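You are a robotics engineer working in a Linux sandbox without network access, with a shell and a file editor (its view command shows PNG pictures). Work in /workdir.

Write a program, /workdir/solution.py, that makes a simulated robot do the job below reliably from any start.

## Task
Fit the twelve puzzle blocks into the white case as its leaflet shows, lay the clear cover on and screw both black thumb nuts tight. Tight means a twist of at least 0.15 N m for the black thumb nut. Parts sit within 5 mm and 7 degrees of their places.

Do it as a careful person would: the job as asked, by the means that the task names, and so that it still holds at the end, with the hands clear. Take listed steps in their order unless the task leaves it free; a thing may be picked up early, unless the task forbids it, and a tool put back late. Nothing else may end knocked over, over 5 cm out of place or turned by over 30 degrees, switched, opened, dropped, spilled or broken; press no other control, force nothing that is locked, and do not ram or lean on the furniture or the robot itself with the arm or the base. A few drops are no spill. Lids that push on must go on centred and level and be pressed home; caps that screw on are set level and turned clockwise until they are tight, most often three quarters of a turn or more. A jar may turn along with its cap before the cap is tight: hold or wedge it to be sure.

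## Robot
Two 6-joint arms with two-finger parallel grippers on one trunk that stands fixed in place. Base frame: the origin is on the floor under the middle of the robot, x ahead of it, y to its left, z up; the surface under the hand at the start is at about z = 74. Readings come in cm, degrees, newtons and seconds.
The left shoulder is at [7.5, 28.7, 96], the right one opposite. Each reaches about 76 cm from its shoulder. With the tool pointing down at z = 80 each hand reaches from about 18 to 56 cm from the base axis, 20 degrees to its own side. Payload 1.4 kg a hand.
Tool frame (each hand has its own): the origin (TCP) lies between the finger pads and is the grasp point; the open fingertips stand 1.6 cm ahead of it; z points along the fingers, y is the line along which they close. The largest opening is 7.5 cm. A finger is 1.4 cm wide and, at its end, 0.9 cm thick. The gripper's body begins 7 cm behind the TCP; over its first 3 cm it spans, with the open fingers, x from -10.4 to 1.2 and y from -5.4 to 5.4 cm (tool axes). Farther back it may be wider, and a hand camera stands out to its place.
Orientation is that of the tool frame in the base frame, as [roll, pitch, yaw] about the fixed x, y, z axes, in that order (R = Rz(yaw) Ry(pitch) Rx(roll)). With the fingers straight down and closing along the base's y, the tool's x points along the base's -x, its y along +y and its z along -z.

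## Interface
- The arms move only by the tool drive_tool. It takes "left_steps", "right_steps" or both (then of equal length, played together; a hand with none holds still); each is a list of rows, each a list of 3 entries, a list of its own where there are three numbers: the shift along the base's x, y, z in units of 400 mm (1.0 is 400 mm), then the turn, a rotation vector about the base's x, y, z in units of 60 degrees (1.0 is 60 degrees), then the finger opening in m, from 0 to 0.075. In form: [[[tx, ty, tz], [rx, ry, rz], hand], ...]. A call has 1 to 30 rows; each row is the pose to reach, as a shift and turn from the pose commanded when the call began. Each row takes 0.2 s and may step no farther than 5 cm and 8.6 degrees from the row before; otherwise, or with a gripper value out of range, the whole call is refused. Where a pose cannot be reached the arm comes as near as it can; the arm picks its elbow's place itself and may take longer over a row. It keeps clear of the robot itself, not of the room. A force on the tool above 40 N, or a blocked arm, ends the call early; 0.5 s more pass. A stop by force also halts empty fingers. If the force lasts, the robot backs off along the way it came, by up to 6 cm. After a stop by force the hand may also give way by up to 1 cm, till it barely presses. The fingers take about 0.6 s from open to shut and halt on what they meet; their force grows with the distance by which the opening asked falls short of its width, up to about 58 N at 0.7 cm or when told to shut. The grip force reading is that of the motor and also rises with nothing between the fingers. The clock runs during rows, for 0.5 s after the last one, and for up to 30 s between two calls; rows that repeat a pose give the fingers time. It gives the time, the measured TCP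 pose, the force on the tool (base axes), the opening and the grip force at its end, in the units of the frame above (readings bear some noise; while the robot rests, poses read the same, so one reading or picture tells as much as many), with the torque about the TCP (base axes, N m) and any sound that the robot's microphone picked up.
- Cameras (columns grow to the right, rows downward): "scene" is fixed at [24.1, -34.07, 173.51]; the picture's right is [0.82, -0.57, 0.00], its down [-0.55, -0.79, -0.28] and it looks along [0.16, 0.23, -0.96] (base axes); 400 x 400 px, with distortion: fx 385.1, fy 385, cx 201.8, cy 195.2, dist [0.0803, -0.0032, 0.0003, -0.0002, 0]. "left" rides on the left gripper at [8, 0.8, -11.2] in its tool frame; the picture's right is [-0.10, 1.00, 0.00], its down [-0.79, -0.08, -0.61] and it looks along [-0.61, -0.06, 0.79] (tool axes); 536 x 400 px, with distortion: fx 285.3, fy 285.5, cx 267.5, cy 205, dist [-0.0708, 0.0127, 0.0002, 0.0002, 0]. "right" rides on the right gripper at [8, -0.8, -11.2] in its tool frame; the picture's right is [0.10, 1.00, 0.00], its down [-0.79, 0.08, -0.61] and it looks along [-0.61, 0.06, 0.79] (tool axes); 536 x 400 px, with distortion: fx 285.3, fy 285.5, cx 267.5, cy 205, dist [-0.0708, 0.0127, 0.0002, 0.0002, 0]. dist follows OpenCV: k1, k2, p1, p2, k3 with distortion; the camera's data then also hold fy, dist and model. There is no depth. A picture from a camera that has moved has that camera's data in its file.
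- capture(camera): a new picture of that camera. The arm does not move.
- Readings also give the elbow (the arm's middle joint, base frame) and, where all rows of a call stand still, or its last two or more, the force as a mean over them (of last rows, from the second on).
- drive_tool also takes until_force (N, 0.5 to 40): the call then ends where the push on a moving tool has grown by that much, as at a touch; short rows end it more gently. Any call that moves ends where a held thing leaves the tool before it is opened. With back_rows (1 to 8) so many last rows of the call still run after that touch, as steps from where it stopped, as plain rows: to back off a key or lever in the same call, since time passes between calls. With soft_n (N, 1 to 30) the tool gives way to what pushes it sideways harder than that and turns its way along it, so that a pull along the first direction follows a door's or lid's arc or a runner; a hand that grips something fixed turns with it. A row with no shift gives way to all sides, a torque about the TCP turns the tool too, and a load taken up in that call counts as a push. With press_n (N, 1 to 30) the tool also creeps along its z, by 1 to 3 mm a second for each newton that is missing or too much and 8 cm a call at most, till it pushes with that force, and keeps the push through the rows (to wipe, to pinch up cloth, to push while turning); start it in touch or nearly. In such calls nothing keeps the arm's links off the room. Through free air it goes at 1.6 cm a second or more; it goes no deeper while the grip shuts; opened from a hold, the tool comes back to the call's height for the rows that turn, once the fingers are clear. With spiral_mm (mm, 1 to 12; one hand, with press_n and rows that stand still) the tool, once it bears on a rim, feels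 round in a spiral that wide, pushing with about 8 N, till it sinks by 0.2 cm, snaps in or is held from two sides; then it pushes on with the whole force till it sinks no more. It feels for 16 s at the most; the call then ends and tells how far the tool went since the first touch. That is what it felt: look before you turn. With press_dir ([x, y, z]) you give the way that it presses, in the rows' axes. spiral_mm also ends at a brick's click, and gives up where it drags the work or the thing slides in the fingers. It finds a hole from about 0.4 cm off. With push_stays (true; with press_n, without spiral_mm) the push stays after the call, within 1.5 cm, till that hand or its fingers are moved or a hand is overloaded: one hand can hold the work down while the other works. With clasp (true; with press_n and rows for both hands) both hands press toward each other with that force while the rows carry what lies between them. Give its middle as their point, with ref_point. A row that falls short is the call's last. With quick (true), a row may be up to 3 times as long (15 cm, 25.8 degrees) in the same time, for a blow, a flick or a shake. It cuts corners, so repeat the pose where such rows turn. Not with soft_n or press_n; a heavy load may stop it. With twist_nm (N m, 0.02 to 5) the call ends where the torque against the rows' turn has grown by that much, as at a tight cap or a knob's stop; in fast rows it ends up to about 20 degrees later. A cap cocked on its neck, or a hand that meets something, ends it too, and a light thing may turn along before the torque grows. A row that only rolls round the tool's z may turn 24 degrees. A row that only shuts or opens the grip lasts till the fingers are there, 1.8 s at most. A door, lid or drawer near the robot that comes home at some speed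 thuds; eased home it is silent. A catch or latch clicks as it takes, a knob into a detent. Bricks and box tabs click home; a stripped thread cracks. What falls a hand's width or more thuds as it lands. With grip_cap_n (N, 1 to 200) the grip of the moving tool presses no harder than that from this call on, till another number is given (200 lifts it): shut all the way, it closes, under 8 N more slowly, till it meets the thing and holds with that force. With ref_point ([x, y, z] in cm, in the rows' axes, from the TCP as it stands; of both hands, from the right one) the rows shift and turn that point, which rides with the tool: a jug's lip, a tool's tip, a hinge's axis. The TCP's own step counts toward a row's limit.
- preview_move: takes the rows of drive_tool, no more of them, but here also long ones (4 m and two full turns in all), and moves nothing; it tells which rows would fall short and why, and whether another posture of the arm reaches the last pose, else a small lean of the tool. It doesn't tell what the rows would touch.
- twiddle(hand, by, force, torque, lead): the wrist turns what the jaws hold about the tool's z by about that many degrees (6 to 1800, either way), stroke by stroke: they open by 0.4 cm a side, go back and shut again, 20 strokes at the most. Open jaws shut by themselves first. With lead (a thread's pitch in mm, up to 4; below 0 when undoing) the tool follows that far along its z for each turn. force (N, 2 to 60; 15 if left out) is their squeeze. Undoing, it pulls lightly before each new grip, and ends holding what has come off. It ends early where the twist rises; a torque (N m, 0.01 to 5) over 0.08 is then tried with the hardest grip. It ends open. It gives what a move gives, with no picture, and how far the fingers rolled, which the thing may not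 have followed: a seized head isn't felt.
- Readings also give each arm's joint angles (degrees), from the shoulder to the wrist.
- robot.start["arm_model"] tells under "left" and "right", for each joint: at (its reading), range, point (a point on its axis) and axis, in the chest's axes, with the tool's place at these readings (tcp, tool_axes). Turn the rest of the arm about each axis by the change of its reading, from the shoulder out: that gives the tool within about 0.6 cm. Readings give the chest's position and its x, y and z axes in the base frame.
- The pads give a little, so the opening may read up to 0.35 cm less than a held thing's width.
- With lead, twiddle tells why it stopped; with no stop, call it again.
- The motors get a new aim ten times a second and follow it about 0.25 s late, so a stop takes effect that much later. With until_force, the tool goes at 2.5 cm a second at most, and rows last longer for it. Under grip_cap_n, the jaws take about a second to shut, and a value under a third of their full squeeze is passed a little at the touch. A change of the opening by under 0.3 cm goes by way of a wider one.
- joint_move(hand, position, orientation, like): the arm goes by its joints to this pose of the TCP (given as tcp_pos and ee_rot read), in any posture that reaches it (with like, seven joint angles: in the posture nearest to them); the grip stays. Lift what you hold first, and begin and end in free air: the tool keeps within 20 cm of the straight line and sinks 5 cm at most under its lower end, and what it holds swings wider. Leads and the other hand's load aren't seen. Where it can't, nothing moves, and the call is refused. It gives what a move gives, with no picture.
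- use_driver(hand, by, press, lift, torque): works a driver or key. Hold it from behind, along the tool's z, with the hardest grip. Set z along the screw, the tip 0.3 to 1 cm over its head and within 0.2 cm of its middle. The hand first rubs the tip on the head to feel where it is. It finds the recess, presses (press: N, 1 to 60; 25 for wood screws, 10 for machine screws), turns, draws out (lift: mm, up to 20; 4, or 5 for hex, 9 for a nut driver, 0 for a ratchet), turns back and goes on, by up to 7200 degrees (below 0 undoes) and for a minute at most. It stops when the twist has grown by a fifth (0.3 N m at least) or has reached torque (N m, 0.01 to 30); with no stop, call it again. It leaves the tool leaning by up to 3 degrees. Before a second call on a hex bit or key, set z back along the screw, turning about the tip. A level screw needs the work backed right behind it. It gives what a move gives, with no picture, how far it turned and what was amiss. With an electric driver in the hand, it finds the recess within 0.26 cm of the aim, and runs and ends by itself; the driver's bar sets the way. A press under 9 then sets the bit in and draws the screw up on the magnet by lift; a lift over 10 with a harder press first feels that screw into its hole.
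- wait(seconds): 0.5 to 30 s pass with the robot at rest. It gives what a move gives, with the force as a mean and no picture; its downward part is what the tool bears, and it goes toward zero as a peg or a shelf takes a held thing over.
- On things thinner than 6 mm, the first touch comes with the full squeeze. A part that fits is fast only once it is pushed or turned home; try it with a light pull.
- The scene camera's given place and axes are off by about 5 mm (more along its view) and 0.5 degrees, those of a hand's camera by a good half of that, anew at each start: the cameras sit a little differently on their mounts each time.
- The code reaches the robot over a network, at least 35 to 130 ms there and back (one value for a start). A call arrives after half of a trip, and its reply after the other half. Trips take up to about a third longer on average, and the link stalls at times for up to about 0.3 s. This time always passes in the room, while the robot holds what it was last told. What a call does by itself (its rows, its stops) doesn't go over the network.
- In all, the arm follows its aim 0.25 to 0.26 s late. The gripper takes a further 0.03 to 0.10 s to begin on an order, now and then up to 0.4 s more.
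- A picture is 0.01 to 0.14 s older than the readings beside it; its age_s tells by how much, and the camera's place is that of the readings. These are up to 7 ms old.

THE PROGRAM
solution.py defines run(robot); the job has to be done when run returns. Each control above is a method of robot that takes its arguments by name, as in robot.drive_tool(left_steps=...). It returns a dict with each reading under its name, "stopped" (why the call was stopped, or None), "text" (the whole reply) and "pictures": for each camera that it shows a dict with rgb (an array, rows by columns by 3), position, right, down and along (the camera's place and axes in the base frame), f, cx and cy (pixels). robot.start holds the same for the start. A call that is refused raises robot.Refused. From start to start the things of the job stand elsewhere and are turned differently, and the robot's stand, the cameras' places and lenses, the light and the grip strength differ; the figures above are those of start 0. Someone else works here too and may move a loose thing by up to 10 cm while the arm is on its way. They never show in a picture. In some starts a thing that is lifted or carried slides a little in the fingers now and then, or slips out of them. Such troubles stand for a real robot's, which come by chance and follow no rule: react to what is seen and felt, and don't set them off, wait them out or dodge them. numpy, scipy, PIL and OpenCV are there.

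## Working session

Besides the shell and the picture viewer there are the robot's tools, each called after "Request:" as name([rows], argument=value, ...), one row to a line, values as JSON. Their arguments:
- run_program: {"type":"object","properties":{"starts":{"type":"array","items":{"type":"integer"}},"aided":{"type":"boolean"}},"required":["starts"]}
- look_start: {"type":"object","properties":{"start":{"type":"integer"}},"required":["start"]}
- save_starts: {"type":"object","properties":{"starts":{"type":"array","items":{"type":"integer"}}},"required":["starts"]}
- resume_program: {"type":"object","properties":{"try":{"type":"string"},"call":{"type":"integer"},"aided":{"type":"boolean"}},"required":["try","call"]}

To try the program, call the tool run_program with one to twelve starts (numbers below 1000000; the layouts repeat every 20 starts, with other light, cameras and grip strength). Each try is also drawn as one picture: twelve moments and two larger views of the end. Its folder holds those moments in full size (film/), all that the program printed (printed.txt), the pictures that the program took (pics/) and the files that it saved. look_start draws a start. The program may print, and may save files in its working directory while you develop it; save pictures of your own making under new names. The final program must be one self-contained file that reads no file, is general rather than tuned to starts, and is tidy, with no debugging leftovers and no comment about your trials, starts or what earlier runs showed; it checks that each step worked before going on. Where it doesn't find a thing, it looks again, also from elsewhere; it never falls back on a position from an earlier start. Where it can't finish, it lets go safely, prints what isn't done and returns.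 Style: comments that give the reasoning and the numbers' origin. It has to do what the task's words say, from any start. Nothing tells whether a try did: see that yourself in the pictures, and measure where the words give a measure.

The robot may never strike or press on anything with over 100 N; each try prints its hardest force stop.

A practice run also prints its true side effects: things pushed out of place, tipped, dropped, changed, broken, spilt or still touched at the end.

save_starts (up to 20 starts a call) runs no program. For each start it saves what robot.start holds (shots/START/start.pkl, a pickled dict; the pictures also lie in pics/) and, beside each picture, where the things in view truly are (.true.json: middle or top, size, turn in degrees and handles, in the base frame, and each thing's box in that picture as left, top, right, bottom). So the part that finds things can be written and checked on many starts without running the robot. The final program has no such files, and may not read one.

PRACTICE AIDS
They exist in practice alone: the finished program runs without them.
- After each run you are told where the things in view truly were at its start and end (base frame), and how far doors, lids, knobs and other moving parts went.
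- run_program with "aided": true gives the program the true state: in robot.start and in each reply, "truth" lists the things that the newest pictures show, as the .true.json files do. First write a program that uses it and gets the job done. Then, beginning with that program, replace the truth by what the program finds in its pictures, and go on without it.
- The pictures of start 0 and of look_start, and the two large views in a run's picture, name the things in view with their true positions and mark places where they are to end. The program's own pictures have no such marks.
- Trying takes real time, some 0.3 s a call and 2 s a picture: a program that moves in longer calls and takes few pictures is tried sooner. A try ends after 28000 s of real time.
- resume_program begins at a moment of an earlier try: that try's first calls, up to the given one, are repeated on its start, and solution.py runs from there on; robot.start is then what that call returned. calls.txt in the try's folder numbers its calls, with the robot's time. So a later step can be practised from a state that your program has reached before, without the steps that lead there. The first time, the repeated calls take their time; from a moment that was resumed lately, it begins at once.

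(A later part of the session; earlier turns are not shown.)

```bash
cd /workdir; cat s/h_job.py
```

```text
# ------------------------------------------------------------------------------------- the job

# A nut slips 6 mm onto its stud and then takes six turns of 1 mm. Once it bears on the cover, the
# twist grows by about 0.01 N m a degree, and a stop on twist comes up to 10 degrees late.
NUT_START = STUD_TOP - 0.6
TWIST = 0.25


class Job(Worker):
    def tool_for(self, thing, goal, height=0.0):
        """Where the tool has to be to hold a thing that high over a place in the case."""
        return shifted(self.case.local @ goal @ inverse(thing.local), height * UP)

    def in_case_frame(self, thing):
        return inverse(self.case.local) @ thing.pose

    def off_goal(self, thing, goals):
        """How far a thing's corners are from the nearest of its goals: (sideways, upward) at most."""
        shape, T = COVER_PLATE if thing.shape is COVER else thing.shape, self.in_case_frame(thing)
        if shape.is_round:
            goals = [level(*goal[:3, 3], heading(T)) for goal in goals]
        return min((np.linalg.norm(offsets[:, :2], axis=1).max(), offsets[:, 2].max()) for goal in goals
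                   for offsets in [apply(T, shape.corners) - apply(goal, shape.corners)])

    def twist_off(self, thing, goal):
        twist = gap(goal, inverse(self.case.local) @ thing.pose)
        return np.r_[10 * twist[:3], np.degrees(twist[3:])]

    def put_in(self, thing, goals, rim, points, slack):
        """Fetches a thing and lowers it to one of its goals, as far as the fingers may go.

        It can first touch something at rim above the goal. Its points are what has to line up.
        """
        def check():
            if not (thing.sure and self.case.sure):
                raise Trouble('the %s or the case was lost from sight' % thing.name)

        arm, goal = self.fetch(thing, goals)
        for _ in range(2):
            self.travel(arm, self.tool_for(thing, goal, rim + 2))
            self.look(arm)
            check()
            self.line_up(arm, lambda: self.tool_for(thing, goal, rim + 0.35),
                         lambda: apply(thing.local, points), 0.07, check)
            lowest = Obstacles(self.world, arm).lowest(arm, self.tool_for(thing, goal), self.grasp.release)
            if lowest > rim - 0.4:
                raise Trouble('the %s has slid too far in the fingers' % thing.name)
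            arm.lower(self.tool_for(thing, goal, lowest - 0.1 * (lowest == 0)))
            for shake in 0.2, 0.35, 0:
                self.look(arm)
                note('in hand', thing.name, 'lowest %.1f' % (10 * lowest), self.twist_off(thing, goal), 'F', arm.force)
                if self.off_goal(thing, [goal])[1] < lowest + slack:
                    self.world.put_in_case(thing, goal[2, 3], 0.15, 2)
                    self.let_go(arm)
                    note('PLACED', thing.name, thing.sure, self.twist_off(thing, goal))
                    return
                if not shake or lean(self.in_case_frame(thing)) > 8:
                    break
                arm.shake(shake)
            arm.slide(shifted(arm.pose, (rim + 1.5 - lowest) * UP), 0.7)
            self.look(arm)
        raise Trouble('the %s did not go in' % thing.name)

    def persist(self, step, tries):
        """Repeats a step till it reports that nothing is left to do, putting up with trouble."""
        for _ in range(tries):
            try:
                if self.load:
                    self.recover()
                if step():
                    return
            except Trouble as trouble:
                print('Trying again, as %s.' % trouble)
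                note('TROUBLE', trouble)
                self.failed += [self.attempt] if self.attempt else []
                self.attempt = None
                try:
                    self.recover()
                except Trouble as more:
                    note('TROUBLE in recovery', more)
                    continue
        raise Trouble('a step kept failing')

    # ---- the blocks

    def bulges(self, block):
        """Where a block in the case stands out of its cells: (how far, its place, the way out)."""
        home = min(places_for(block.shape), key=lambda goal: self.off_goal(block, [goal]))
        T, found = self.in_case_frame(block), []
        for point, normal in block.shape.sides:
            there, normal = apply(home, point), home[:3, :3] @ normal
            found.append(((apply(T, point) - there) @ normal, there, normal))
        return sorted(found, key=lambda bulge: -bulge[0])

    def fit_block(self, block):
        """One step toward having a block in its place. True if it already is."""
        goals = places_for(block.shape)
        self.find(block)
        aside, proud = self.off_goal(block, goals)
        if aside < 1.3 and proud < 0.25:
            if not block.flat:
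                self.world.put_in_case(block, FLOOR, 0.07, 1, flat=True)
            # The next block's lead-in pushes aside what is up to 2 mm in its way.
            for bulge, there, out in self.bulges(block):
                if bulge > 0.19 and self.poke(there + (bulge + 1.3) * out + 1.1 * UP, -(bulge + 0.6) * out):
                    return False
            if aside < 0.45:
                return True
        elif aside < 0.6 and proud < 1.2:
            T = self.in_case_frame(block)
            tops = apply(T, np.c_[block.shape.cells, np.full(5, BLOCK_HEIGHT)])
            if self.poke(tops[tops[:, 2].argmax()] + 0.6 * UP, -(proud + 1.8) * UP):
                return False
        self.put_in(block, goals, BLOCK_HEIGHT, block.shape.corners, 0.35)
        return False

    def fit_blocks(self, blocks):
        """One step toward having the last block in as well. The others may have been pushed aside."""
        self.find(blocks[-1])
        # If it has fallen into the case, it hides others and has to be seen to first.
        return all(map(self.fit_block, blocks[::-1] if blocks[-1].in_case else blocks))

    # ---- the cover

    def lay_cover(self):
        cover, goals = self.world.cover, [level(0, 0, BOSS, yaw) for yaw in (0, 180)]
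        self.find(cover)
        aside, proud = self.off_goal(cover, goals)
        if aside < 0.5 and proud < 0.6:
            return True
        self.put_in(cover, goals, STUD_TOP - BOSS, np.array([[STUD_X, 0, 0], [-STUD_X, 0, 0]]), 0.5)
        return False

    # ---- the nuts

    def nut_on(self, stud):
        return next((nut for nut in self.world.nuts if nut.sure and nut.in_case
                     and np.linalg.norm(self.in_case_frame(nut)[:2, 3] - [stud, 0]) < 0.3), None)

    def screw_nut(self, stud):
        for nut in self.world.nuts:
            self.find(nut)
        nut = self.nut_on(stud)
        if nut:
            return self.tighten(nut, stud)
        nut = min((nut for nut in self.world.nuts if nut is not self.nut_on(-stud)),
                  key=lambda nut: nut.local[0, 3])
        self.put_in(nut, [level(stud, 0, NUT_START, yaw) for yaw in range(0, 360, 30)],
                    STUD_TOP - NUT_START, np.zeros((1, 3)), 0.3)
        return False

    def tighten(self, nut, stud):
        """Turns a nut clockwise, stroke by stroke, till two in a row are stopped by its twist."""
        arm, self.grasp, yaws = Planner(self.world, nut, self.failed).strokes()
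        self.attempt = nut, arm, self.grasp

        def tool(yaw, hold, down=0.0):
            return level(*nut.local[:3, 3] - down * UP, yaw) @ hold

        def arc(yaws, hold, down=0.0):
            return [arm.joints_for(tool(yaw, hold, down)) for yaw in yaws]

        hold, stops = self.grasp.tool, 0
        note('TURN', arm.side, yaws[0], yaws[-1], self.grasp.tilt)
        self.travel(arm, tool(yaws[0], hold, -4.5), self.grasp.opening)
        self.look(arm)
        self.line_up(arm, lambda: tool(yaws[0], hold, -1.6), lambda: FINGERTIPS, 0.14, lambda: None)
        arm.lower(tool(yaws[0], hold))
        for stroke in range(5000 // int(yaws[0] - yaws[-1]) + 4):
            self.look(arm)
            if self.nut_on(stud) is not nut:
                raise Trouble('the %s is not on its stud' % nut.name)
            height = self.in_case_frame(nut)[2, 3] - BOSS - PLATE
            if stops == 2:
                arm.slide(shifted(arm.pose, 4.5 * UP), 0.7)
                if height > 0.2:
                    raise Trouble('the %s has jammed above the cover' % nut.name)
                return True
            arm.grip(0)
            if not self.grasp.holds(arm.opening):
                raise Trouble('the %s was not gripped' % nut.name)
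            # The case is loose and would turn along at 0.2 N m. Aiming 2 cm too low presses it on
            # the bench with 11 N, and it then stands 0.4 N m. The first stroke only finds the thread.
            down = 2.0 if stroke else 0.5
            held = inverse(level(*nut.local[:3, 3], yaws[0])) @ arm.pose
            held = pose(hold[:3, :3], held[:3, 3])
            arm.follow([arm.joints_for(tool(yaws[0], held, down * k / 3)) for k in (1, 2, 3)])
            turn = np.arange(yaws[0], yaws[0] - 60, -3)[1:] if stops else yaws[1:]
            stopped = arm.turn(arc(turn, held, down), TWIST + 0.05 * stops)
            stops = stops + 1 if stopped else 0
            reached = yaws[0] + wrap(heading(arm.pose @ inverse(held)) - yaws[0] + 90) - 90
            note('stroke', stroke, 'height %.2f' % (10 * height), 'turned %.0f' % (yaws[0] - reached), stopped, 'M', arm.moment, 'F', arm.force)
            arm.follow(arc([reached], held))
            arm.grip(self.grasp.opening)
            self.world.disturb(self.case, 0.1, 1.5)
            self.world.screwed(nut, (yaws[0] - reached) / 3600)
            arm.follow(arc([yaw for yaw in yaws[::-1] if yaw > reached] or yaws[:1], hold))
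        raise Trouble('the %s does not get tight' % nut.name)

    def steps(self):
        """(what it does, the step, how often it may be tried) in the order of the leaflet."""
        blocks = [self.things[letter] for letter in ORDER]
        for n, block in enumerate(blocks, 1):
            yield 'fit the ' + block.name, functools.partial(self.fit_blocks, blocks[:n]), 16
        yield 'lay the cover on', self.lay_cover, 8
        for stud, which in (STUD_X, 'first'), (-STUD_X, 'second'):
            yield 'screw the %s nut tight' % which, functools.partial(self.screw_nut, stud), 10


def run(robot):
    job = Job(robot)
    left = list(job.steps())
    try:
        job.survey()
        for thing in job.things.values():
            job.persist(lambda: job.find(thing) or True, 2)
        while left:
            job.persist(*left[0][1:])
            left.pop(0)
            dump()
    except Trouble as trouble:
        print('Giving up, as %s. Not done: %s.' % (trouble, '; '.join(step[0] for step in left)))
    job.withdraw()
```

```bash
cd /workdir; cat s/f_plan.py
```

```text
# ------------------------------------------------------------------------------------ planning

def hand_points(opening):
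    """Points over the hand in the tool frame, each with the room that it needs round it.

    The fingers are taken 1.4 cm wide and 0.9 cm thick at least, as the robot's description has it.
    From 1 cm above the tip, their sloping backs catch on things 1.1 cm sooner than it looks.
    """
    points = []
    for z in TIP, 1.25, 0.9, 0.55, 0.1, -0.4, -1, -2, -3, -4, -5, -6:
        back, thickness = (np.interp(-z, -FINGER[:, 0], FINGER[:, i]) for i in (1, 3))
        back = min(back - 1.2 * (z < 0.6), -0.7)
        for x in np.linspace(back, 0.7, 7 if -1 < z < 0.6 else 4):
            points += [[x, s * (opening / 2 + y), z, 0.15 * max(0, -z - 1)]
                       for s in (-1, 1) for y in (0, max(thickness, 0.9))]
    palm = grid(np.linspace(-10.4, 1.2, 5), np.linspace(-5.4, 5.4, 5), [-7, -10], [0.7])
    # The camera's housing was felt out against the bench; it is given 0.8 cm more.
    camera = [[8.5, -1.5, -12.3, 2.5], [8.5, 1.5, -12.3, 2.5], [4, 0, -13, 3]]
    motor = [[-4.4, 0, -13, 5.5], [-4.4, 0, -17, 5.5]]
    return np.vstack([points, palm.reshape(-1, 4), camera, motor])


HAND_SHUT = hand_points(0)
HAND_GROWTH = hand_points(1) - HAND_SHUT


def surface_points(shape):
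    """Points along the edges of a shape, no more than 5 mm apart."""
    return np.vstack([np.linspace(a, b, int(np.linalg.norm(b - a) / 0.5) + 1, endpoint=False)
                      for a, b in shape.edges[:, :2]])


@functools.cache
def footprint(shape):
    """Points under 1 cm apart over what a shape covers of the bench."""
    boxes = (COVER_PLATE if shape is COVER else shape).boxes
    return np.vstack([grid(*[np.linspace(a, b, int(b - a) + 2) for a, b in box.T[:2]], [0.6]).reshape(-1, 3)
                      for box in boxes])


PARKED_HAND = Shape(BLACK, [[[-11, -6, -30], [11, 6, 2]]])
# The robot keeps its hands off its own trunk: mostly behind x = 9, and never ahead of x = 15.
TRUNK = Shape(WHITE, [[[-20, -40, 0], [9, 40, 22]]])


def parking(arm, bench):
    """Out of the other arm's way. The rack leaves less room on the left than there is on the right."""
    y = -38 if arm.side == 'right' else 24 if bench is None else np.clip(bench[1, 3] + 35, 24, 42)
    return pose(rz(bearing([22, y] - SHOULDERS[arm.side][:2])) @ DOWN, (22, y, 97))


class Obstacles:
    """Everything that an arm has to keep clear of, but for some things."""

    def __init__(self, world, arm, without=()):
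        other = world.arms[arm is world.arms[0]]
        self.bodies = world.fixtures() + [(PARKED_HAND, parking(other, world.bench)),
                                          (TRUNK, level(0, 0, TABLE))]
        for thing in world.known():
            if thing not in without and not thing.holder:
                self.bodies += [(shape, thing.local) for shape in
                                ([COVER, COVER_PLATE] if thing.shape is COVER else [thing.shape])]
        self.inverses = [inverse(T) for _, T in self.bodies]
        self.middles = np.array([T[:3, 3] for _, T in self.bodies])
        self.radii = np.array([shape.radius + np.abs([shape.low[2], shape.high[2]]).max()
                               for shape, _ in self.bodies])

    def room(self, points, needed=0, most=2.0):
        """The least distance from some points to any obstacle, up to most."""
        needed = np.broadcast_to(needed, len(points))
        near = np.linalg.norm(points[:, None] - self.middles, axis=2) - needed[:, None] \
            < self.radii + most
        for i in np.nonzero(near.any(0))[0]:
            local = apply(self.inverses[i], points[near[:, i]])
            most = min(most, (self.bodies[i][0].distances(local) - needed[near[:, i]]).min())
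        return most

    def clearance(self, arm, q, tool, opening, load=None):
        """Room left round an arm in a pose. A load is a set of points in the tool frame."""
        hand = HAND_SHUT + opening * HAND_GROWTH
        elbow, pitch, yaw = joint_points(arm.side, q + arm.errors[:6])
        points = np.vstack([apply(tool, hand[:, :3]), np.linspace(elbow, pitch, 5), yaw])
        needed = np.r_[hand[:, 3], [5.0] * 6]
        if load is not None:
            points, needed = np.vstack([points, apply(tool, load)]), np.r_[needed, np.zeros(len(load))]
        return min(self.room(points, needed), (points[:, 2] - needed).min() - TABLE)

    def lowest(self, arm, tool, opening):
        """How far above a tool pose the fingers have to stay, to open without touching anything."""
        q, height = backward(arm.side, tool), 0
        while height < 3:
            lack = 0.08 - self.clearance(arm, q, shifted(tool, height * UP), opening)
            if lack < 0.005:
                break
            height += max(lack, 0.1)
        return height

    def route(self, arm, goal, opening, load):
        """Joint readings for a way to a tool pose that keeps 1.5 cm of room, or None.

        Ways are grown from both ends till they meet: first up, then back, and then at random.
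        """
        points = None if load is None else apply(load.local, surface_points(load.shape))
        ends = [(arm.q, arm.pose), (arm.joints_for(goal), goal)]
        # Near either end the room can be no more than it is there.
        rooms = [self.clearance(arm, q, T, opening, points) - 0.15 for q, T in ends]

        def free(q):
            T = arm.true_pose(q, arm.errors)
            needed = min(1.5, *(room + 0.1 * distance(T, end) for room, (_, end) in zip(rooms, ends)))
            return self.clearance(arm, q, T, opening, points) >= needed

        def passable(a, b):
            checks = np.linspace(a, b, 2 * len(joint_line(arm.side, a, b)))[1:]
            return all(map(free, [*checks[3::5], *checks]))

        def straightened(corners):
            path = []
            while len(corners) > 1:
                k = next((k for k in range(len(corners) - 1, 1, -1) if passable(corners[0], corners[k])), 1)
                path += joint_line(arm.side, corners[0], corners[k])
                corners = corners[k:]
            return path

        if joint_margin(ends[1][0]) < 1:
            return None
        if passable(arm.q, ends[1][0]):
            return joint_line(arm.side, arm.q, ends[1][0])
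        trees, random = [[[q]] for q, _ in ends], np.random.default_rng(int(abs(arm.q.sum()) * 1e3))
        for k in range(800):
            tree, other = trees[k % 2], trees[1 - k % 2]
            way = tree[-1 if k < 10 else random.integers(len(tree))]
            T = arm.true_pose(way[-1], arm.errors)
            back = unit((SHOULDERS[arm.side] - T[:3, 3]) * [1, 1, 0])
            step = np.r_[2.5 * UP if k < 4 else 5 * back if k < 10 else 2 * back + UP, 0, 0, 0]
            q = arm.joints_for(nudged(T, step + (k >= 10) * random.normal(0, [3, 3, 2, 0.1, 0.1, 0.4])))
            if joint_margin(q) > 2 and passable(way[-1], q):
                tree.append(way + [q])
                for rest in sorted(other, key=lambda rest: np.linalg.norm(rest[-1] - q))[:3]:
                    if passable(q, rest[-1]):
                        return straightened((tree[-1] + rest[::-1])[::-1 if k % 2 else 1])
        return None


class Grasp:
    """A way to hold a thing: the tool's pose in the thing's frame, and the width between the pads."""

    def __init__(self, shape, middle, width, yaw, tilt, depth, cost):
        R = rz(yaw) @ ry(-tilt) @ DOWN
        # The pads are to meet the thing round that middle, with their lowest corner at that depth.
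        corner = R @ [0.57 * np.sign(tilt), 0, TIP]
        sideways = (R @ [-0.15, 0, TIP - 0.3])[:2]
        self.tool = pose(R, [*(middle - sideways), shape.high[2] - depth - corner[2]])
        self.width, self.yaw, self.tilt, self.depth = width, yaw, tilt, depth
        self.cost = cost + (tilt / 25) ** 2
        self.opening, self.release = min(width + 1.4, 7.5), width + 0.5

    def holds(self, opening):
        """The pads give, so the opening reads up to 0.35 cm under the width."""
        return self.width - 0.6 < opening < self.width + 0.3

    def clears(self, block):
        return all(block.distances(apply(self.tool, (HAND_SHUT + w * HAND_GROWTH)[:, :3])).min() > 0.12
                   for w in (self.width + 0.3, self.opening))


TILTS = (0, 12, -12, -24, 22, 32, 42, 52)       # leaning the fingers outward adds 20 cm of reach


def bite(tilt):
    """How deep the fingers go down a block: little, as they cannot follow it into a full case."""
    return np.clip(0.7 + (abs(tilt) - 12) / 60, 0.7, 1.2)


def block_grasps(block):
    """Grasps across every straight run of cells."""
    for yaw in 0, 90, 180, 270:
        turn = rz(yaw)[:2, :2]
        cells = np.round(block.cells @ turn, 2)         # x along the pads, y from pad to pad
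        runs = set()
        for x, y in cells:
            line = set(cells[cells[:, 0] == x, 1])
            low = high = y
            while round(low - CELL, 2) in line:
                low = round(low - CELL, 2)
            while round(high + CELL, 2) in line:
                high = round(high + CELL, 2)
            runs.add((x, low, high))
        for x, low, high in sorted(runs):
            width = high - low + CELL - 0.1
            for shift, tilt in itertools.product((0, -0.3, 0.3), TILTS if width < 7 else ()):
                off_centre = abs(x + shift - cells[:, 0].mean())
                yield Grasp(block, turn @ [x + shift, (low + high) / 2], width, yaw, tilt, bite(tilt),
                            0.25 * off_centre ** 2 + abs(shift) + 0.3 * (width > 6))


@functools.cache
def grasps_for(shape):
    if isinstance(shape, Block):
        return [grasp for grasp in block_grasps(shape) if grasp.clears(shape)]
    if shape is NUT:
        return [Grasp(NUT, np.zeros(2), NUT_WIDTH, yaw, tilt, 0.9, 0)
                for yaw in range(0, 360, 15) for tilt in TILTS]
    return [Grasp(COVER, np.zeros(2), 4.4 if yaw % 180 else 1.4, yaw, tilt, 1.4, 0)
            for yaw in (0, 90, 180, 270) for tilt in TILTS]


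def joint_strain(q):
    """What speaks against a posture. A nearly straight elbow has no reach left to correct with."""
    if joint_margin(q) < 3 or q[2] < 29:
        return np.inf
    return (max(0, 20 - joint_margin(q)) / 12) ** 2 + (max(0, 43 - q[2]) / 6) ** 2


def strain(arm, tool):
    """What speaks against working at a tool pose and above it; infinite if it is out of reach."""
    rear = (apply(tool, HAND_SHUT[:, :3])[:, 0] - HAND_SHUT[:, 3]).min()
    return (max(joint_strain(arm.joints_for(shifted(tool, up * UP))) for up in (0, 4.5))
            + (max(0, 15.5 - rear) / 2) ** 2)


def least_strain(arm, tool):
    """A quick guess at the strain that errs on the low side."""
    return joint_strain(arm.joints_for(tool))


def cheapest(options, guess, cost, limit=np.inf):
    """The least cost under a limit and its option, or (limit, None). Guesses must be low."""
    best = None
    for bound, option in sorted(((guess(*option), option) for option in options), key=lambda pair: pair[0]):
        if bound >= limit:
            break
        found = cost(*option)
        if found < limit:
            limit, best = found, option
    return limit, best


class Planner:
    """Chooses the arm and the grasp for a thing, and a stop on the bench if one grasp will not do."""

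    def __init__(self, world, thing, failed=(), without=()):
        self.world, self.thing, self.failed = world, thing, failed
        self.obstacles = {arm: Obstacles(world, arm, [thing, *without]) for arm in world.arms}
        self.holds = list(itertools.product(world.arms, grasps_for(thing.shape)))

    @staticmethod
    def guess(arm, grasp, T):
        return grasp.cost / 2 + least_strain(arm, T @ grasp.tool)

    def on_bench(self, arm, grasp, T):
        """Cost of taking or leaving the thing at a pose."""
        tool = T @ grasp.tool
        room = self.obstacles[arm].clearance(arm, backward(arm.side, tool), tool, grasp.opening)
        if room < 0.2:
            return np.inf
        return (grasp.cost / 2 + strain(arm, tool) + (max(0, 0.7 - room) / 0.4) ** 2
                + self.distrust(arm, grasp))

    def distrust(self, arm, grasp):
        """Holds like those that led to trouble are tried last."""
        return sum(0.7 + 0.7 * (other.tilt == grasp.tilt) + (other is grasp)
                   for thing, hand, other in self.failed
                   if thing is self.thing and hand is arm and other.yaw == grasp.yaw)

    def in_case(self, arm, grasp, T):
        """Cost of leaving the thing at a pose. The less it has to drop, the better."""
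        tool = T @ grasp.tool
        height = self.obstacles[arm].lowest(arm, tool, grasp.release)
        if height > 1.25:
            return np.inf
        # A leaning hand sees the case at a flat angle.
        return grasp.cost / 2 + strain(arm, tool) + 1.5 * height ** 2 + (max(grasp.tilt, 0) / 18) ** 2

    def few_best(self, poses, cost):
        """(cost, arm, grasp) of the ten best holds that differ in arm, heading or tilt."""
        groups = {}
        for (arm, grasp), T in itertools.product(self.holds, poses):
            groups.setdefault((arm, grasp.yaw, grasp.tilt), []).append((arm, grasp, T))
        best = []
        for group in sorted(groups.values(), key=lambda group: group[0][1].tilt ** 2):
            found, option = cheapest(group, self.guess, cost, best[9][0] if len(best) > 9 else np.inf)
            if option:
                best = sorted(best + [(found, *option[:2])], key=lambda entry: entry[0])[:10]
        return best

    def room_at(self, T):
        """Room round the thing if it lay at a pose."""
        return self.obstacles[self.world.arms[0]].room(apply(T, footprint(self.thing.shape)))

    def stops(self):
        """Free poses on the front part of the bench."""
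        spots = grid(np.arange(-28, -6, 3), np.arange(-28, 29, 3.5), [0]).reshape(-1, 3)
        poses = [level(*spot, yaw) for spot in apply(self.world.bench, spots) for yaw in range(0, 360, 30)]
        return [T for T in poses if self.room_at(T) > 1]

    def next_move(self, goals):
        """(arm, grasp, where to, whether that is a goal), or None if the thing cannot be taken."""
        here = self.thing.local
        least, move = cheapest(
            [(*hold, goal) for hold in self.holds for goal in goals],
            lambda arm, grasp, T: self.guess(arm, grasp, here) + self.guess(arm, grasp, T),
            lambda arm, grasp, T: self.on_bench(arm, grasp, here) + self.in_case(arm, grasp, T))
        if least < 3.5:
            return *move, True
        first, second = self.few_best([here], self.on_bench), self.few_best(goals, self.in_case)

        def via(T, cost):
            legs = [cheapest(holds, lambda known, arm, grasp: known + self.guess(arm, grasp, T),
                             lambda known, arm, grasp: known + cost(arm, grasp, T))
                    for holds in (first, second)]
            # The first leg needs no precision, so it counts for less. Where no second leg is to
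            # be had, a stop near the case is still a step forward.
            return (2 + 0.5 * legs[0][0] + min(legs[1][0], 50 + distance(T, goals[0]))
                    + distance(T, here) / 100), legs[0][1]

        _, stop = cheapest([(T,) for T in self.stops()], lambda T: via(T, self.guess)[0],
                           lambda T: via(T, self.on_bench)[0] - 0.3, least)
        if stop:
            return *via(stop[0], self.on_bench)[1][1:], stop[0], False
        return move and (*move, True)

    def any_hold(self, T):
        """(arm, grasp) to take the thing with if it lay at a pose, or None."""
        return cheapest(self.holds, lambda *hold: self.guess(*hold, T),
                        lambda *hold: self.on_bench(*hold, T))[1]

    def any_drag(self):
        """(arm, tool pose, shift) to draw a block along with the shut fingertips, or None.

        They bear on the far edge of a cell: any nearer, and the bench's friction would tip it over.
        """
        block, here = self.thing.shape, self.thing.local
        if not isinstance(block, Block) or self.thing.in_case:
            return None
        cells, options = apply(here, np.c_[block.cells, np.full(5, BLOCK_HEIGHT - 0.7)]), []
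        for arm, turn, tilt, length, cell in itertools.product(
                self.world.arms, (0, 15, -15, 30, -30, 60, -60, 90, -90), (12, 32, 40, 44, 48, 52),
                (3.5, 7), cells):
            yaw = bearing(cell - SHOULDERS[arm.side]) + turn
            R, ahead = tool_at(0, 0, 0, yaw, tilt)[:3, :3], rz(yaw)[:, 0]
            options.append((arm, pose(R, cell + 1.1 * ahead - R @ [0.57, 0, TIP]), -length * ahead))

        def guess(arm, tool, way):
            off_centre = (tool[:3, 3] - cells.mean(0)) @ tool[:3, 1]
            return (least_strain(arm, tool) + off_centre ** 2 / 2 + ((180 - lean(tool)) / 35) ** 2
                    + 5 / np.linalg.norm(way))

        def cost(arm, tool, way):
            end = shifted(here, way)
            for share in 1, 0.5, 0:
                T = shifted(tool, share * way)
                if (self.obstacles[arm].clearance(arm, backward(arm.side, T), T, 0) < 0.15
                        or share and self.room_at(shifted(here, share * way)) < 0.2):
                    return np.inf
            if end[0, 3] < self.world.bench[0, 3] - 30:
                return np.inf
            # Where no one drag is enough, the one that brings it nearest is a step forward.
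            hold = self.any_hold(end)
            return (guess(arm, tool, way) + strain(arm, tool) / 2 + strain(arm, shifted(tool, way)) / 2
                    + (min(self.on_bench(*hold, end), 10) / 2 if hold else
                       np.linalg.norm(end[:3, 3] - SHOULDERS[arm.side])))

        return cheapest(options, guess, cost)[1]

    def resting_place(self, arm, shun=None):
        """A free pose on the bench for the thing as an arm is holding it, away from another thing."""
        hold, here = inverse(self.thing.local), self.thing.pose

        def guess(T):
            return least_strain(arm, T @ hold) + distance(T, here) / 20 + angle_between(T, here) / 120

        def cost(T):
            tool = T @ hold
            room = self.obstacles[arm].clearance(arm, backward(arm.side, tool), tool, arm.opening + 1)
            return guess(T) + strain(arm, tool) + 3 * max(0, 0.5 - room) ** 0.5

        _, best = cheapest([(T,) for T in self.stops() if not shun or distance(T, shun.local) > 22],
                           guess, cost)
        if best is None:
            raise Trouble('there is no place to put down the %s' % self.thing.name)
        return best[0]

    def strokes(self):
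        """The arm, the grasp and the falling headings, 8 degrees apart, for turning a nut."""
        options = []
        for arm, tilt in itertools.product(self.world.arms, (0, 8, 16)):
            grasp = Grasp(NUT, np.zeros(2), NUT_WIDTH, 0, tilt, 0.9, 0)
            middle = self.thing.local[:3, 3]
            yaws = bearing(middle - SHOULDERS[arm.side]) + np.arange(96, -97, -8)
            costs = np.array([self.on_bench(arm, grasp, level(*middle, yaw)) for yaw in yaws])
            for n, first in itertools.product((21, 16, 11, 8), range(len(yaws))):
                if first + n <= len(yaws):
                    options.append((costs[first:first + n].max() + 42 / n + tilt / 10,
                                    arm, grasp, yaws[first:first + n]))
        cost, *best = min(options, key=lambda option: option[0])
        if cost == np.inf:
            raise Trouble('the %s cannot be turned where it is' % self.thing.name)
        return best
```

```bash
cd /workdir; cat s/d_world.py
```

```text
# ------------------------------------------------------------------------ what is known, and how well

class Thing:
    def __init__(self, name, shape, slot):
        self.name, self.shape, self.slot = name, shape, slot
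        self.local = None       # pose in the base frame or, while it is held, in the tool frame
        self.holder = None
        self.sure = False       # it was where expected in the last picture that should show it
        self.flat = True        # known to lie level on what carries it
        self.in_case = False

    @property
    def pose(self):
        return self.holder.pose @ self.local if self.holder else self.local


class World:
    """Kalman filter over the errors of both arms and the poses of all things."""

    def __init__(self, arms):
        self.arms = arms
        shapes = {**BLOCKS, 'case': CASE, 'cover': COVER, 'first nut': NUT, 'second nut': NUT}
        n = len(Arm.SPREAD)
        for i, arm in enumerate(arms):
            arm.slot = slice(i * n, (i + 1) * n)
        self.things = {name: Thing(name, shape, slice(2 * n + 6 * i, 2 * n + 6 * i + 6))
                       for i, (name, shape) in enumerate(shapes.items())}
        self.case, self.cover = self.things['case'], self.things['cover']
        self.nuts = [thing for thing in self.things.values() if thing.shape is NUT]
        self.leaflet = self.bench = None
        self.P = np.diag(np.concatenate([Arm.SPREAD] * 2 + [np.zeros(6)] * len(shapes)) ** 2)

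    def known(self):
        return [thing for thing in self.things.values() if thing.local is not None]

    def fixtures(self):
        if self.bench is None:
            return []
        leaning = pose(ry(LEAFLET_LEAN), 0)
        return [(LEAFLET, self.leaflet @ leaning), (NEXT_LEAFLET, self.bench @ leaning),
                (ROOM, self.bench)]

    def change(self, x):
        for arm in self.arms:
            arm.errors += x[arm.slot]
        for thing in self.known():
            thing.local = nudged(thing.local, x[thing.slot])

    def reset(self, thing, local, shift, turn, flat=True):
        """Starts a thing afresh at a pose that is good to about that shift and turn."""
        thing.local, thing.flat = local, flat
        self.P[thing.slot], self.P[:, thing.slot] = 0, 0
        self.disturb(thing, shift, turn)

    def refind(self, thing, local):
        """Starts a thing afresh where a search has found it. Fallen or at the case, it may lean."""
        if thing.holder:
            self.reset(thing, local, 0.2, 5, flat=False)
        elif thing is self.case:
            for other in self.loose():
                if other.in_case:
                    other.local = local @ inverse(thing.local) @ other.local
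            thing.local = local
            self.disturb(thing, 3, 15)
        elif self.near_case(local[:3, 3]) or not thing.flat:
            self.reset(thing, local, 0.7, 10, flat=False)
        else:
            self.reset(thing, local, 3, 15)

    def put_in_case(self, thing, height, shift, turn, flat=False):
        """Starts a thing afresh, level at a height in the case, whose errors it then shares."""
        place = level(*thing.pose[:2, 3], TABLE + height, heading(thing.pose))
        thing.holder, thing.in_case = None, True
        self.reset(thing, place, 0, 0, flat)
        link = self.carried(thing)
        self.P[thing.slot] = link @ self.P[self.case.slot]
        self.P[:, thing.slot] = self.P[:, self.case.slot] @ link.T
        self.disturb(thing, shift, turn)

    def screwed(self, nut, depth):
        """A nut has been turned by as much as takes it that far down, if it has followed."""
        nut.local = shifted(nut.local, -depth * UP)
        self.P[nut.slot, nut.slot][2, 2] += depth ** 2

    def carried(self, thing):
        """How a twist of the case moves a thing in it."""
        link = np.eye(6)
        link[:3, 3:] = np.cross((thing.local - self.case.local)[:3, 3], np.eye(3))
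        return link

    def freedom(self, thing):
        """The ways in which a thing can move, as columns of twists over the whole state."""
        G = np.zeros((len(self.P), 6))
        G[thing.slot] = np.eye(6)
        if thing is self.case:
            for other in self.known():
                if other.in_case and not other.holder:
                    G[other.slot] = self.carried(other)
        return G * ([1, 1, 0, 0, 0, not thing.shape.is_round] if thing.flat else 1)

    def disturb(self, thing, shift, turn):
        G = self.freedom(thing) * np.repeat([shift, np.radians(turn)], 3)
        self.P += G @ G.T

    def arm_moved(self, arm, q):
        """What the arm's error model misses stays the same only over some 15 degrees of travel."""
        kept = 0.9 * np.exp(-np.linalg.norm(q - arm.q_seen) / 15)
        arm.q_seen = q
        rest = slice(arm.slot.stop - 6, arm.slot.stop)
        arm.errors[-6:] *= kept
        self.P[rest] *= kept
        self.P[:, rest] *= kept
        self.P[rest, rest] += np.diag((1 - kept ** 2) * Arm.SPREAD[-6:] ** 2)

    def take_survey(self, views):
        """First goes by the things' patches of colour alone, which is good to a few pixels.

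        Edges are far better, but with the arms still unknown they would be taken for one another.
        """
        for view in views:
            self.arm_moved(view.arm, view.q)
            fit = Fit(self, view)
            fit.take_finds(self.search(view, fit), rough=True)
            fit.commit()
        self.P *= 4
        for view in views:
            self.observe(view)

    def observe(self, view):
        """Takes in a picture by its edges, and searches it for things that are not in their places."""
        arm = view.arm
        self.arm_moved(arm, view.q)
        fit = Fit(self, view)
        fit.follow_edges((8, 5, 3, 2))
        # When most things seem to have moved, it is the arm that is not where it was thought.
        missed = [thing for thing in fit.missed if thing.sure and not thing.holder]
        if len(missed) > max(1, len([thing for thing in fit.confirmed if not thing.holder])):
            self.P[arm.slot, arm.slot] += np.diag(0.3 * Arm.SPREAD) ** 2
            fit.confirmed, fit.missed, fit.x[:] = [], self.loose(), 0
            fit = self.try_finds(fit, self.search(view, fit), rough=True)
        found = self.search(view, fit)
        for thing in fit.missed:
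            if thing.holder:
                found[thing] = self.search_in_hand(view, fit, thing)
        if found:
            fit = self.try_finds(fit, found)
        fit.commit()
        for thing in self.loose():
            if not thing.flat and not thing.sure:
                fit = Fit(self, view)
                leaning = self.search_leaning(view, fit, thing)
                if leaning is not None:
                    fit = self.try_finds(fit, {thing: leaning})
                    if fit.fresh:
                        fit.commit()

    def try_finds(self, fit, found, rough=False):
        """The fit with those finds that the edges bear out."""
        P, before = self.P.copy(), {thing: (thing.local, thing.flat) for thing in self.things.values()}
        while True:
            trial = Fit(self, fit.view)
            trial.x[:] = fit.x
            trial.take_finds(found, rough)
            trial.follow_edges((10, 7, 5, 3, 2))
            wrong = [thing for thing in trial.fresh if thing not in trial.confirmed]
            if not wrong:
                return trial
            self.P = P.copy()
            for thing, (local, flat) in before.items():
                thing.local, thing.flat = local, flat
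            found = {thing: T for thing, T in found.items() if thing not in wrong}

    def loose(self):
        return [thing for thing in self.things.values() if not thing.holder]

    def near_case(self, point, beyond=3.0):
        return self.bench is not None and (
            np.abs(apply(inverse(self.case.local), point))[:2] < CASE.high[:2] + beyond).all()

    def within_bench(self, point):
        if self.bench is None:
            return 15 < point[0] < 85 and abs(point[1]) < 55
        x, y, _ = point - self.bench[:3, 3]
        return -38 < x < 17 and abs(y) < 40 and not (x > 1 and abs(point[1] - self.leaflet[1, 3]) < 20)

    def search(self, view, fit):
        """Looks all over a picture for unconfirmed things; gives a rough pose for each that is there."""
        camera, best = fit.camera(), {}
        # A thing that is trusted to be elsewhere needs a clear match, and is not sought in the case.
        wanted = {thing: 0.82 if fit.trusts(thing) else 0.55 if thing is self.case else 0.68
                  for thing in self.loose() if thing not in fit.confirmed
                  and not (fit.trusts(thing) and (thing.in_case or thing.shape.colour > BLUE))}
        for colour in {thing.shape.colour for thing in wanted}:
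            likeness = fit.unexplained(colour)
            shapes = list(dict.fromkeys(thing.shape for thing in self.loose()
                                        if thing.shape.colour == colour and thing not in fit.confirmed))
            if colour == WHITE:
                hits = [match(view, camera, likeness, shapes, np.array([38, 0, TABLE]), 24, 0.4)]
            else:
                # Part of the handle would pass for a nut, so black patches count only whole.
                hits = [match(view, camera, likeness, shapes, np.r_[middle[:2], TABLE + height], 2, 0.2)
                        for middle, area in blobs(view, camera, likeness > 0, TABLE + 1, colour == BLACK)
                        if 4 < area < 60 and self.within_bench(middle)
                        for height in ((0, FLOOR, BOSS) if self.near_case(middle) else (0,))]
            for score, shape, T in sorted(hits, key=lambda hit: -hit[0]):
                owners = [t for t in wanted if t.shape is shape and t not in best and score > wanted[t]]
                if owners and all(distance(other, T) > 2.3 for other in best.values()):
                    best[min(owners, key=lambda t: 6 if t.local is None else distance(t.local, T))] = T
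        return best

    @staticmethod
    def search_leaning(view, fit, thing):
        """A rough pose for a thing that has fallen and may lie on top of others, or None."""
        shape, camera, likeness = thing.shape, fit.camera(), fit.unexplained(thing.shape.colour)
        hits = [match(view, camera, likeness, [shape], middle - UP, 2, 0.2)
                for middle, area in blobs(view, camera, likeness > 0, TABLE + 2.5, True)
                if 4 < area < 60 and np.linalg.norm(middle - thing.local[:3, 3]) < 12]
        if not hits:
            return None
        flat, to_camera = max(hits, key=lambda hit: hit[0])[2], inverse(camera)

        def leaning(twist):
            T = nudged(flat, twist)
            return shifted(T, max(0, TABLE - apply(T, shape.corners)[:, 2].min()) * UP)

        def score(twist):
            return view.cover(likeness, shape, to_camera @ leaning(twist))

        # An outline hardly tells which way a thing leans, so the search starts from all four.
        return leaning(max((climb(score, np.r_[0, 0, 0, tilt, 0], [0.4] * 3 + [0.15] * 3)
                            for tilt in circle(0.45, 4)), key=score))

    @staticmethod
    def search_in_hand(view, fit, thing):
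        """A rough pose for a thing that has slid or swung between the pads."""
        likeness, to_camera = fit.unexplained(thing.shape.colour), inverse(view.arm.mount)

        def slid(slide):
            x, z, swing, turn = slide
            turned = shifted(thing.local @ level(0, 0, 0, turn), -TIP * UP)
            return pose(ry(swing), (x, 0, z + TIP)) @ turned

        return slid(climb(lambda slide: view.cover(likeness, thing.shape, to_camera @ slid(slide)),
                          np.zeros(4), [0.5, 0.3, 15, 8]))


class Fit:
    """The update of the filter by one picture: x is the change to the state, found by iterating."""

    def __init__(self, world, view):
        self.world, self.view, self.arm = world, view, view.arm
        self.x = np.zeros(len(world.P))
        self.confirmed, self.missed, self.fresh = [], [], []
        self.solution = None

    def tool(self, step=0):
        return self.arm.true_pose(self.view.q, self.arm.errors + self.x[self.arm.slot] + step)

    def camera(self):
        return self.tool() @ self.arm.mount

    def in_camera(self, thing, camera):
        frame = self.arm.mount if thing.holder else camera
        return inverse(frame) @ nudged(thing.local, self.x[thing.slot])

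    def bodies(self):
        """The things that may be in the picture, and their poses in the camera's frame."""
        camera, near = self.camera(), {}
        for thing in self.world.known():
            if thing.holder in (None, self.arm):
                T = self.in_camera(thing, camera)
                room = T[2, 3] + 2 * thing.shape.radius + 3 * (thing.shape is COVER) * thing.shape.radius
                if abs(T[0, 3]) < 1.1 * room and abs(T[1, 3]) < 0.8 * room and T[2, 3] < 65:
                    near[thing] = T
        return near

    def solve(self, near, body, place, normal, offset, weight, scale):
        """One Gauss-Newton step on offsets in the picture that are good to about scale pixels."""
        world, arm = self.world, self.arm
        tool = self.tool()
        camera = tool @ arm.mount
        g = self.view.gradients(place, normal) @ camera[:3, :3].T
        lever = place @ camera[:3, :3].T
        by_errors = np.array([gap(camera, self.tool(step) @ arm.mount) * 1e4
                              for step in np.eye(len(arm.errors)) * 1e-4]).T
        J = np.zeros((len(g), len(self.x)))
        J[:, arm.slot] = -np.c_[g, np.cross(lever, g)] @ by_errors
        for i, (thing, T) in enumerate(near.items()):
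            own = body == i
            axes = tool[:3, :3] if thing.holder else np.eye(3)
            moment = np.cross(lever[own] - camera[:3, :3] @ T[:3, 3], g[own])
            J[own, thing.slot] = np.c_[g[own] @ axes, moment @ axes]
            if thing.holder:
                J[own, arm.slot] = 0
        # Any thing may have been bumped or have slid in the fingers. Each is first allowed a jump;
        # that allowance then shrinks to the jump that the edges really ask for, mostly to nothing.
        G = np.hstack([world.freedom(thing) * np.repeat([1, 1 / thing.shape.radius], 3)
                       for thing in near])
        jump = np.full(len(near), 0.3)
        used = np.nonzero(J.any(0))[0]
        J, target, residual = J[:, used], offset + J @ self.x, offset
        for i in range(7):
            w = weight / (0.6 * scale) ** 2 / (1 + (residual / (scale * (0.8 if i < 2 else 0.4))) ** 2) ** 2
            H, spread = J.T @ (w[:, None] * J), np.repeat(jump ** 2, 6)
            P = world.P + (G * spread) @ G.T
            gain = np.linalg.inv(np.eye(len(used)) + H @ P[np.ix_(used, used)])
            pull = gain @ (J.T @ (w * target))
            self.x = P[:, used] @ pull
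            residual = target - J @ self.x[used]
            jump = np.sqrt(0.01 ** 2 + ((spread * (pull @ G[used])).reshape(-1, 6) ** 2).sum(1) / 2)
        self.solution = P - P[:, used] @ gain @ H @ P[used]
        return residual

    def trusts(self, thing):
        return thing in self.confirmed or thing.sure and thing not in self.missed

    def unexplained(self, colour):
        """The likeness to a colour, with the trusted things of that colour blanked out."""
        likeness = self.view.likeness(colour)
        likeness[self.view.silhouette([apply(T, hull) for thing, T in self.bodies().items()
                                       if thing.shape.colour == colour and self.trusts(thing)
                                       for hull in thing.shape.hulls], 3)] = 0
        return likeness

    def take_finds(self, found, rough=False):
        """Brings the state to where a search has found things. Rough: rather by moving the arm."""
        world, camera, again = self.world, self.camera(), {}
        for thing, T in found.items():
            if not thing.holder:
                like = -90 if thing.local is None else heading(thing.local)
                turn = like - heading(T)
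                T = T @ level(0, 0, 0, turn if thing.shape.is_round else
                              turn - wrap(turn, thing.shape.period))
                again[thing] = inverse(camera) @ T
            if not (rough and thing.local is not None and distance(T, thing.local) < 10
                    and angle_between(T, thing.local) < 30):
                self.fresh.append(thing)
                world.refind(thing, T)
                self.x[thing.slot] = 0
        if not rough or not again:
            return
        # The corners of each find are drawn to the pixels at which they were found.
        corners = [np.repeat(grid(*np.c_[t.shape.low, t.shape.high]).reshape(-1, 3), 2, 0) for t in again]
        goal = np.vstack([self.view.project(apply(T, c)) for T, c in zip(again.values(), corners)])
        body, normal = np.repeat(np.arange(len(again)), 16), np.tile(np.eye(2), (8 * len(again), 1))
        for scale in 80, 30, 15, 15:
            camera = self.camera()
            near = {thing: self.in_camera(thing, camera) for thing in again}
            place = np.vstack([apply(T, c) for T, c in zip(near.values(), corners)])
            offset = ((goal - self.view.project(place)) * normal).sum(1)
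            self.solve(near, body, place, normal, offset, np.full(len(body), (scale / 15) ** 2), scale)

    def follow_edges(self, reaches):
        """Fits all edges, seeking ever nearer, and sorts the things into confirmed and missed."""
        self.missed = []
        for reach in reaches:
            near = self.bodies()
            if not near:
                return
            camera = self.camera()
            edges = Edges(self.view, [(thing.shape, T) for thing, T in near.items()],
                          [(shape, inverse(camera) @ T) for shape, T in self.world.fixtures()[:2]],
                          camera[2, :3], reach)
            if not len(edges.body):
                return
            data = edges.body, edges.place, edges.normal, edges.offset
            residual = self.solve(near, *data, edges.weight, reach)
        good = (edges.weight > 0) & (np.abs(residual) < 1.5)
        self.confirmed, self.support = [], {}
        for i, thing in enumerate(near):
            own = (edges.body == i) & edges.telling
            if own.sum() >= 10:
                self.support[thing] = good[own].mean(), own.sum()
                expected = thing not in self.fresh and (thing.sure or thing.holder or thing.in_case)
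                needed = 0.6 if expected or thing is self.world.case else 0.75
                (self.confirmed if good[own].mean() > needed else self.missed).append(thing)
        doubtful = [i for i, thing in enumerate(near) if thing not in self.confirmed]
        weight = edges.weight * ~np.isin(edges.body, doubtful)
        if weight.any():
            edges.offset[:] = residual
            self.solve(near, *data, weight, reach)
        else:
            self.x[:], self.solution = 0, None

    def commit(self):
        world = self.world
        if self.solution is not None:
            world.P = (self.solution + self.solution.T) / 2
            world.change(self.x)
        for thing in self.confirmed:
            thing.sure = True
        for thing in self.missed:
            thing.sure = False
        for thing in self.fresh:
            thing.in_case = (thing is not world.case and not thing.holder
                             and world.near_case(thing.local[:3, 3], 0))
```

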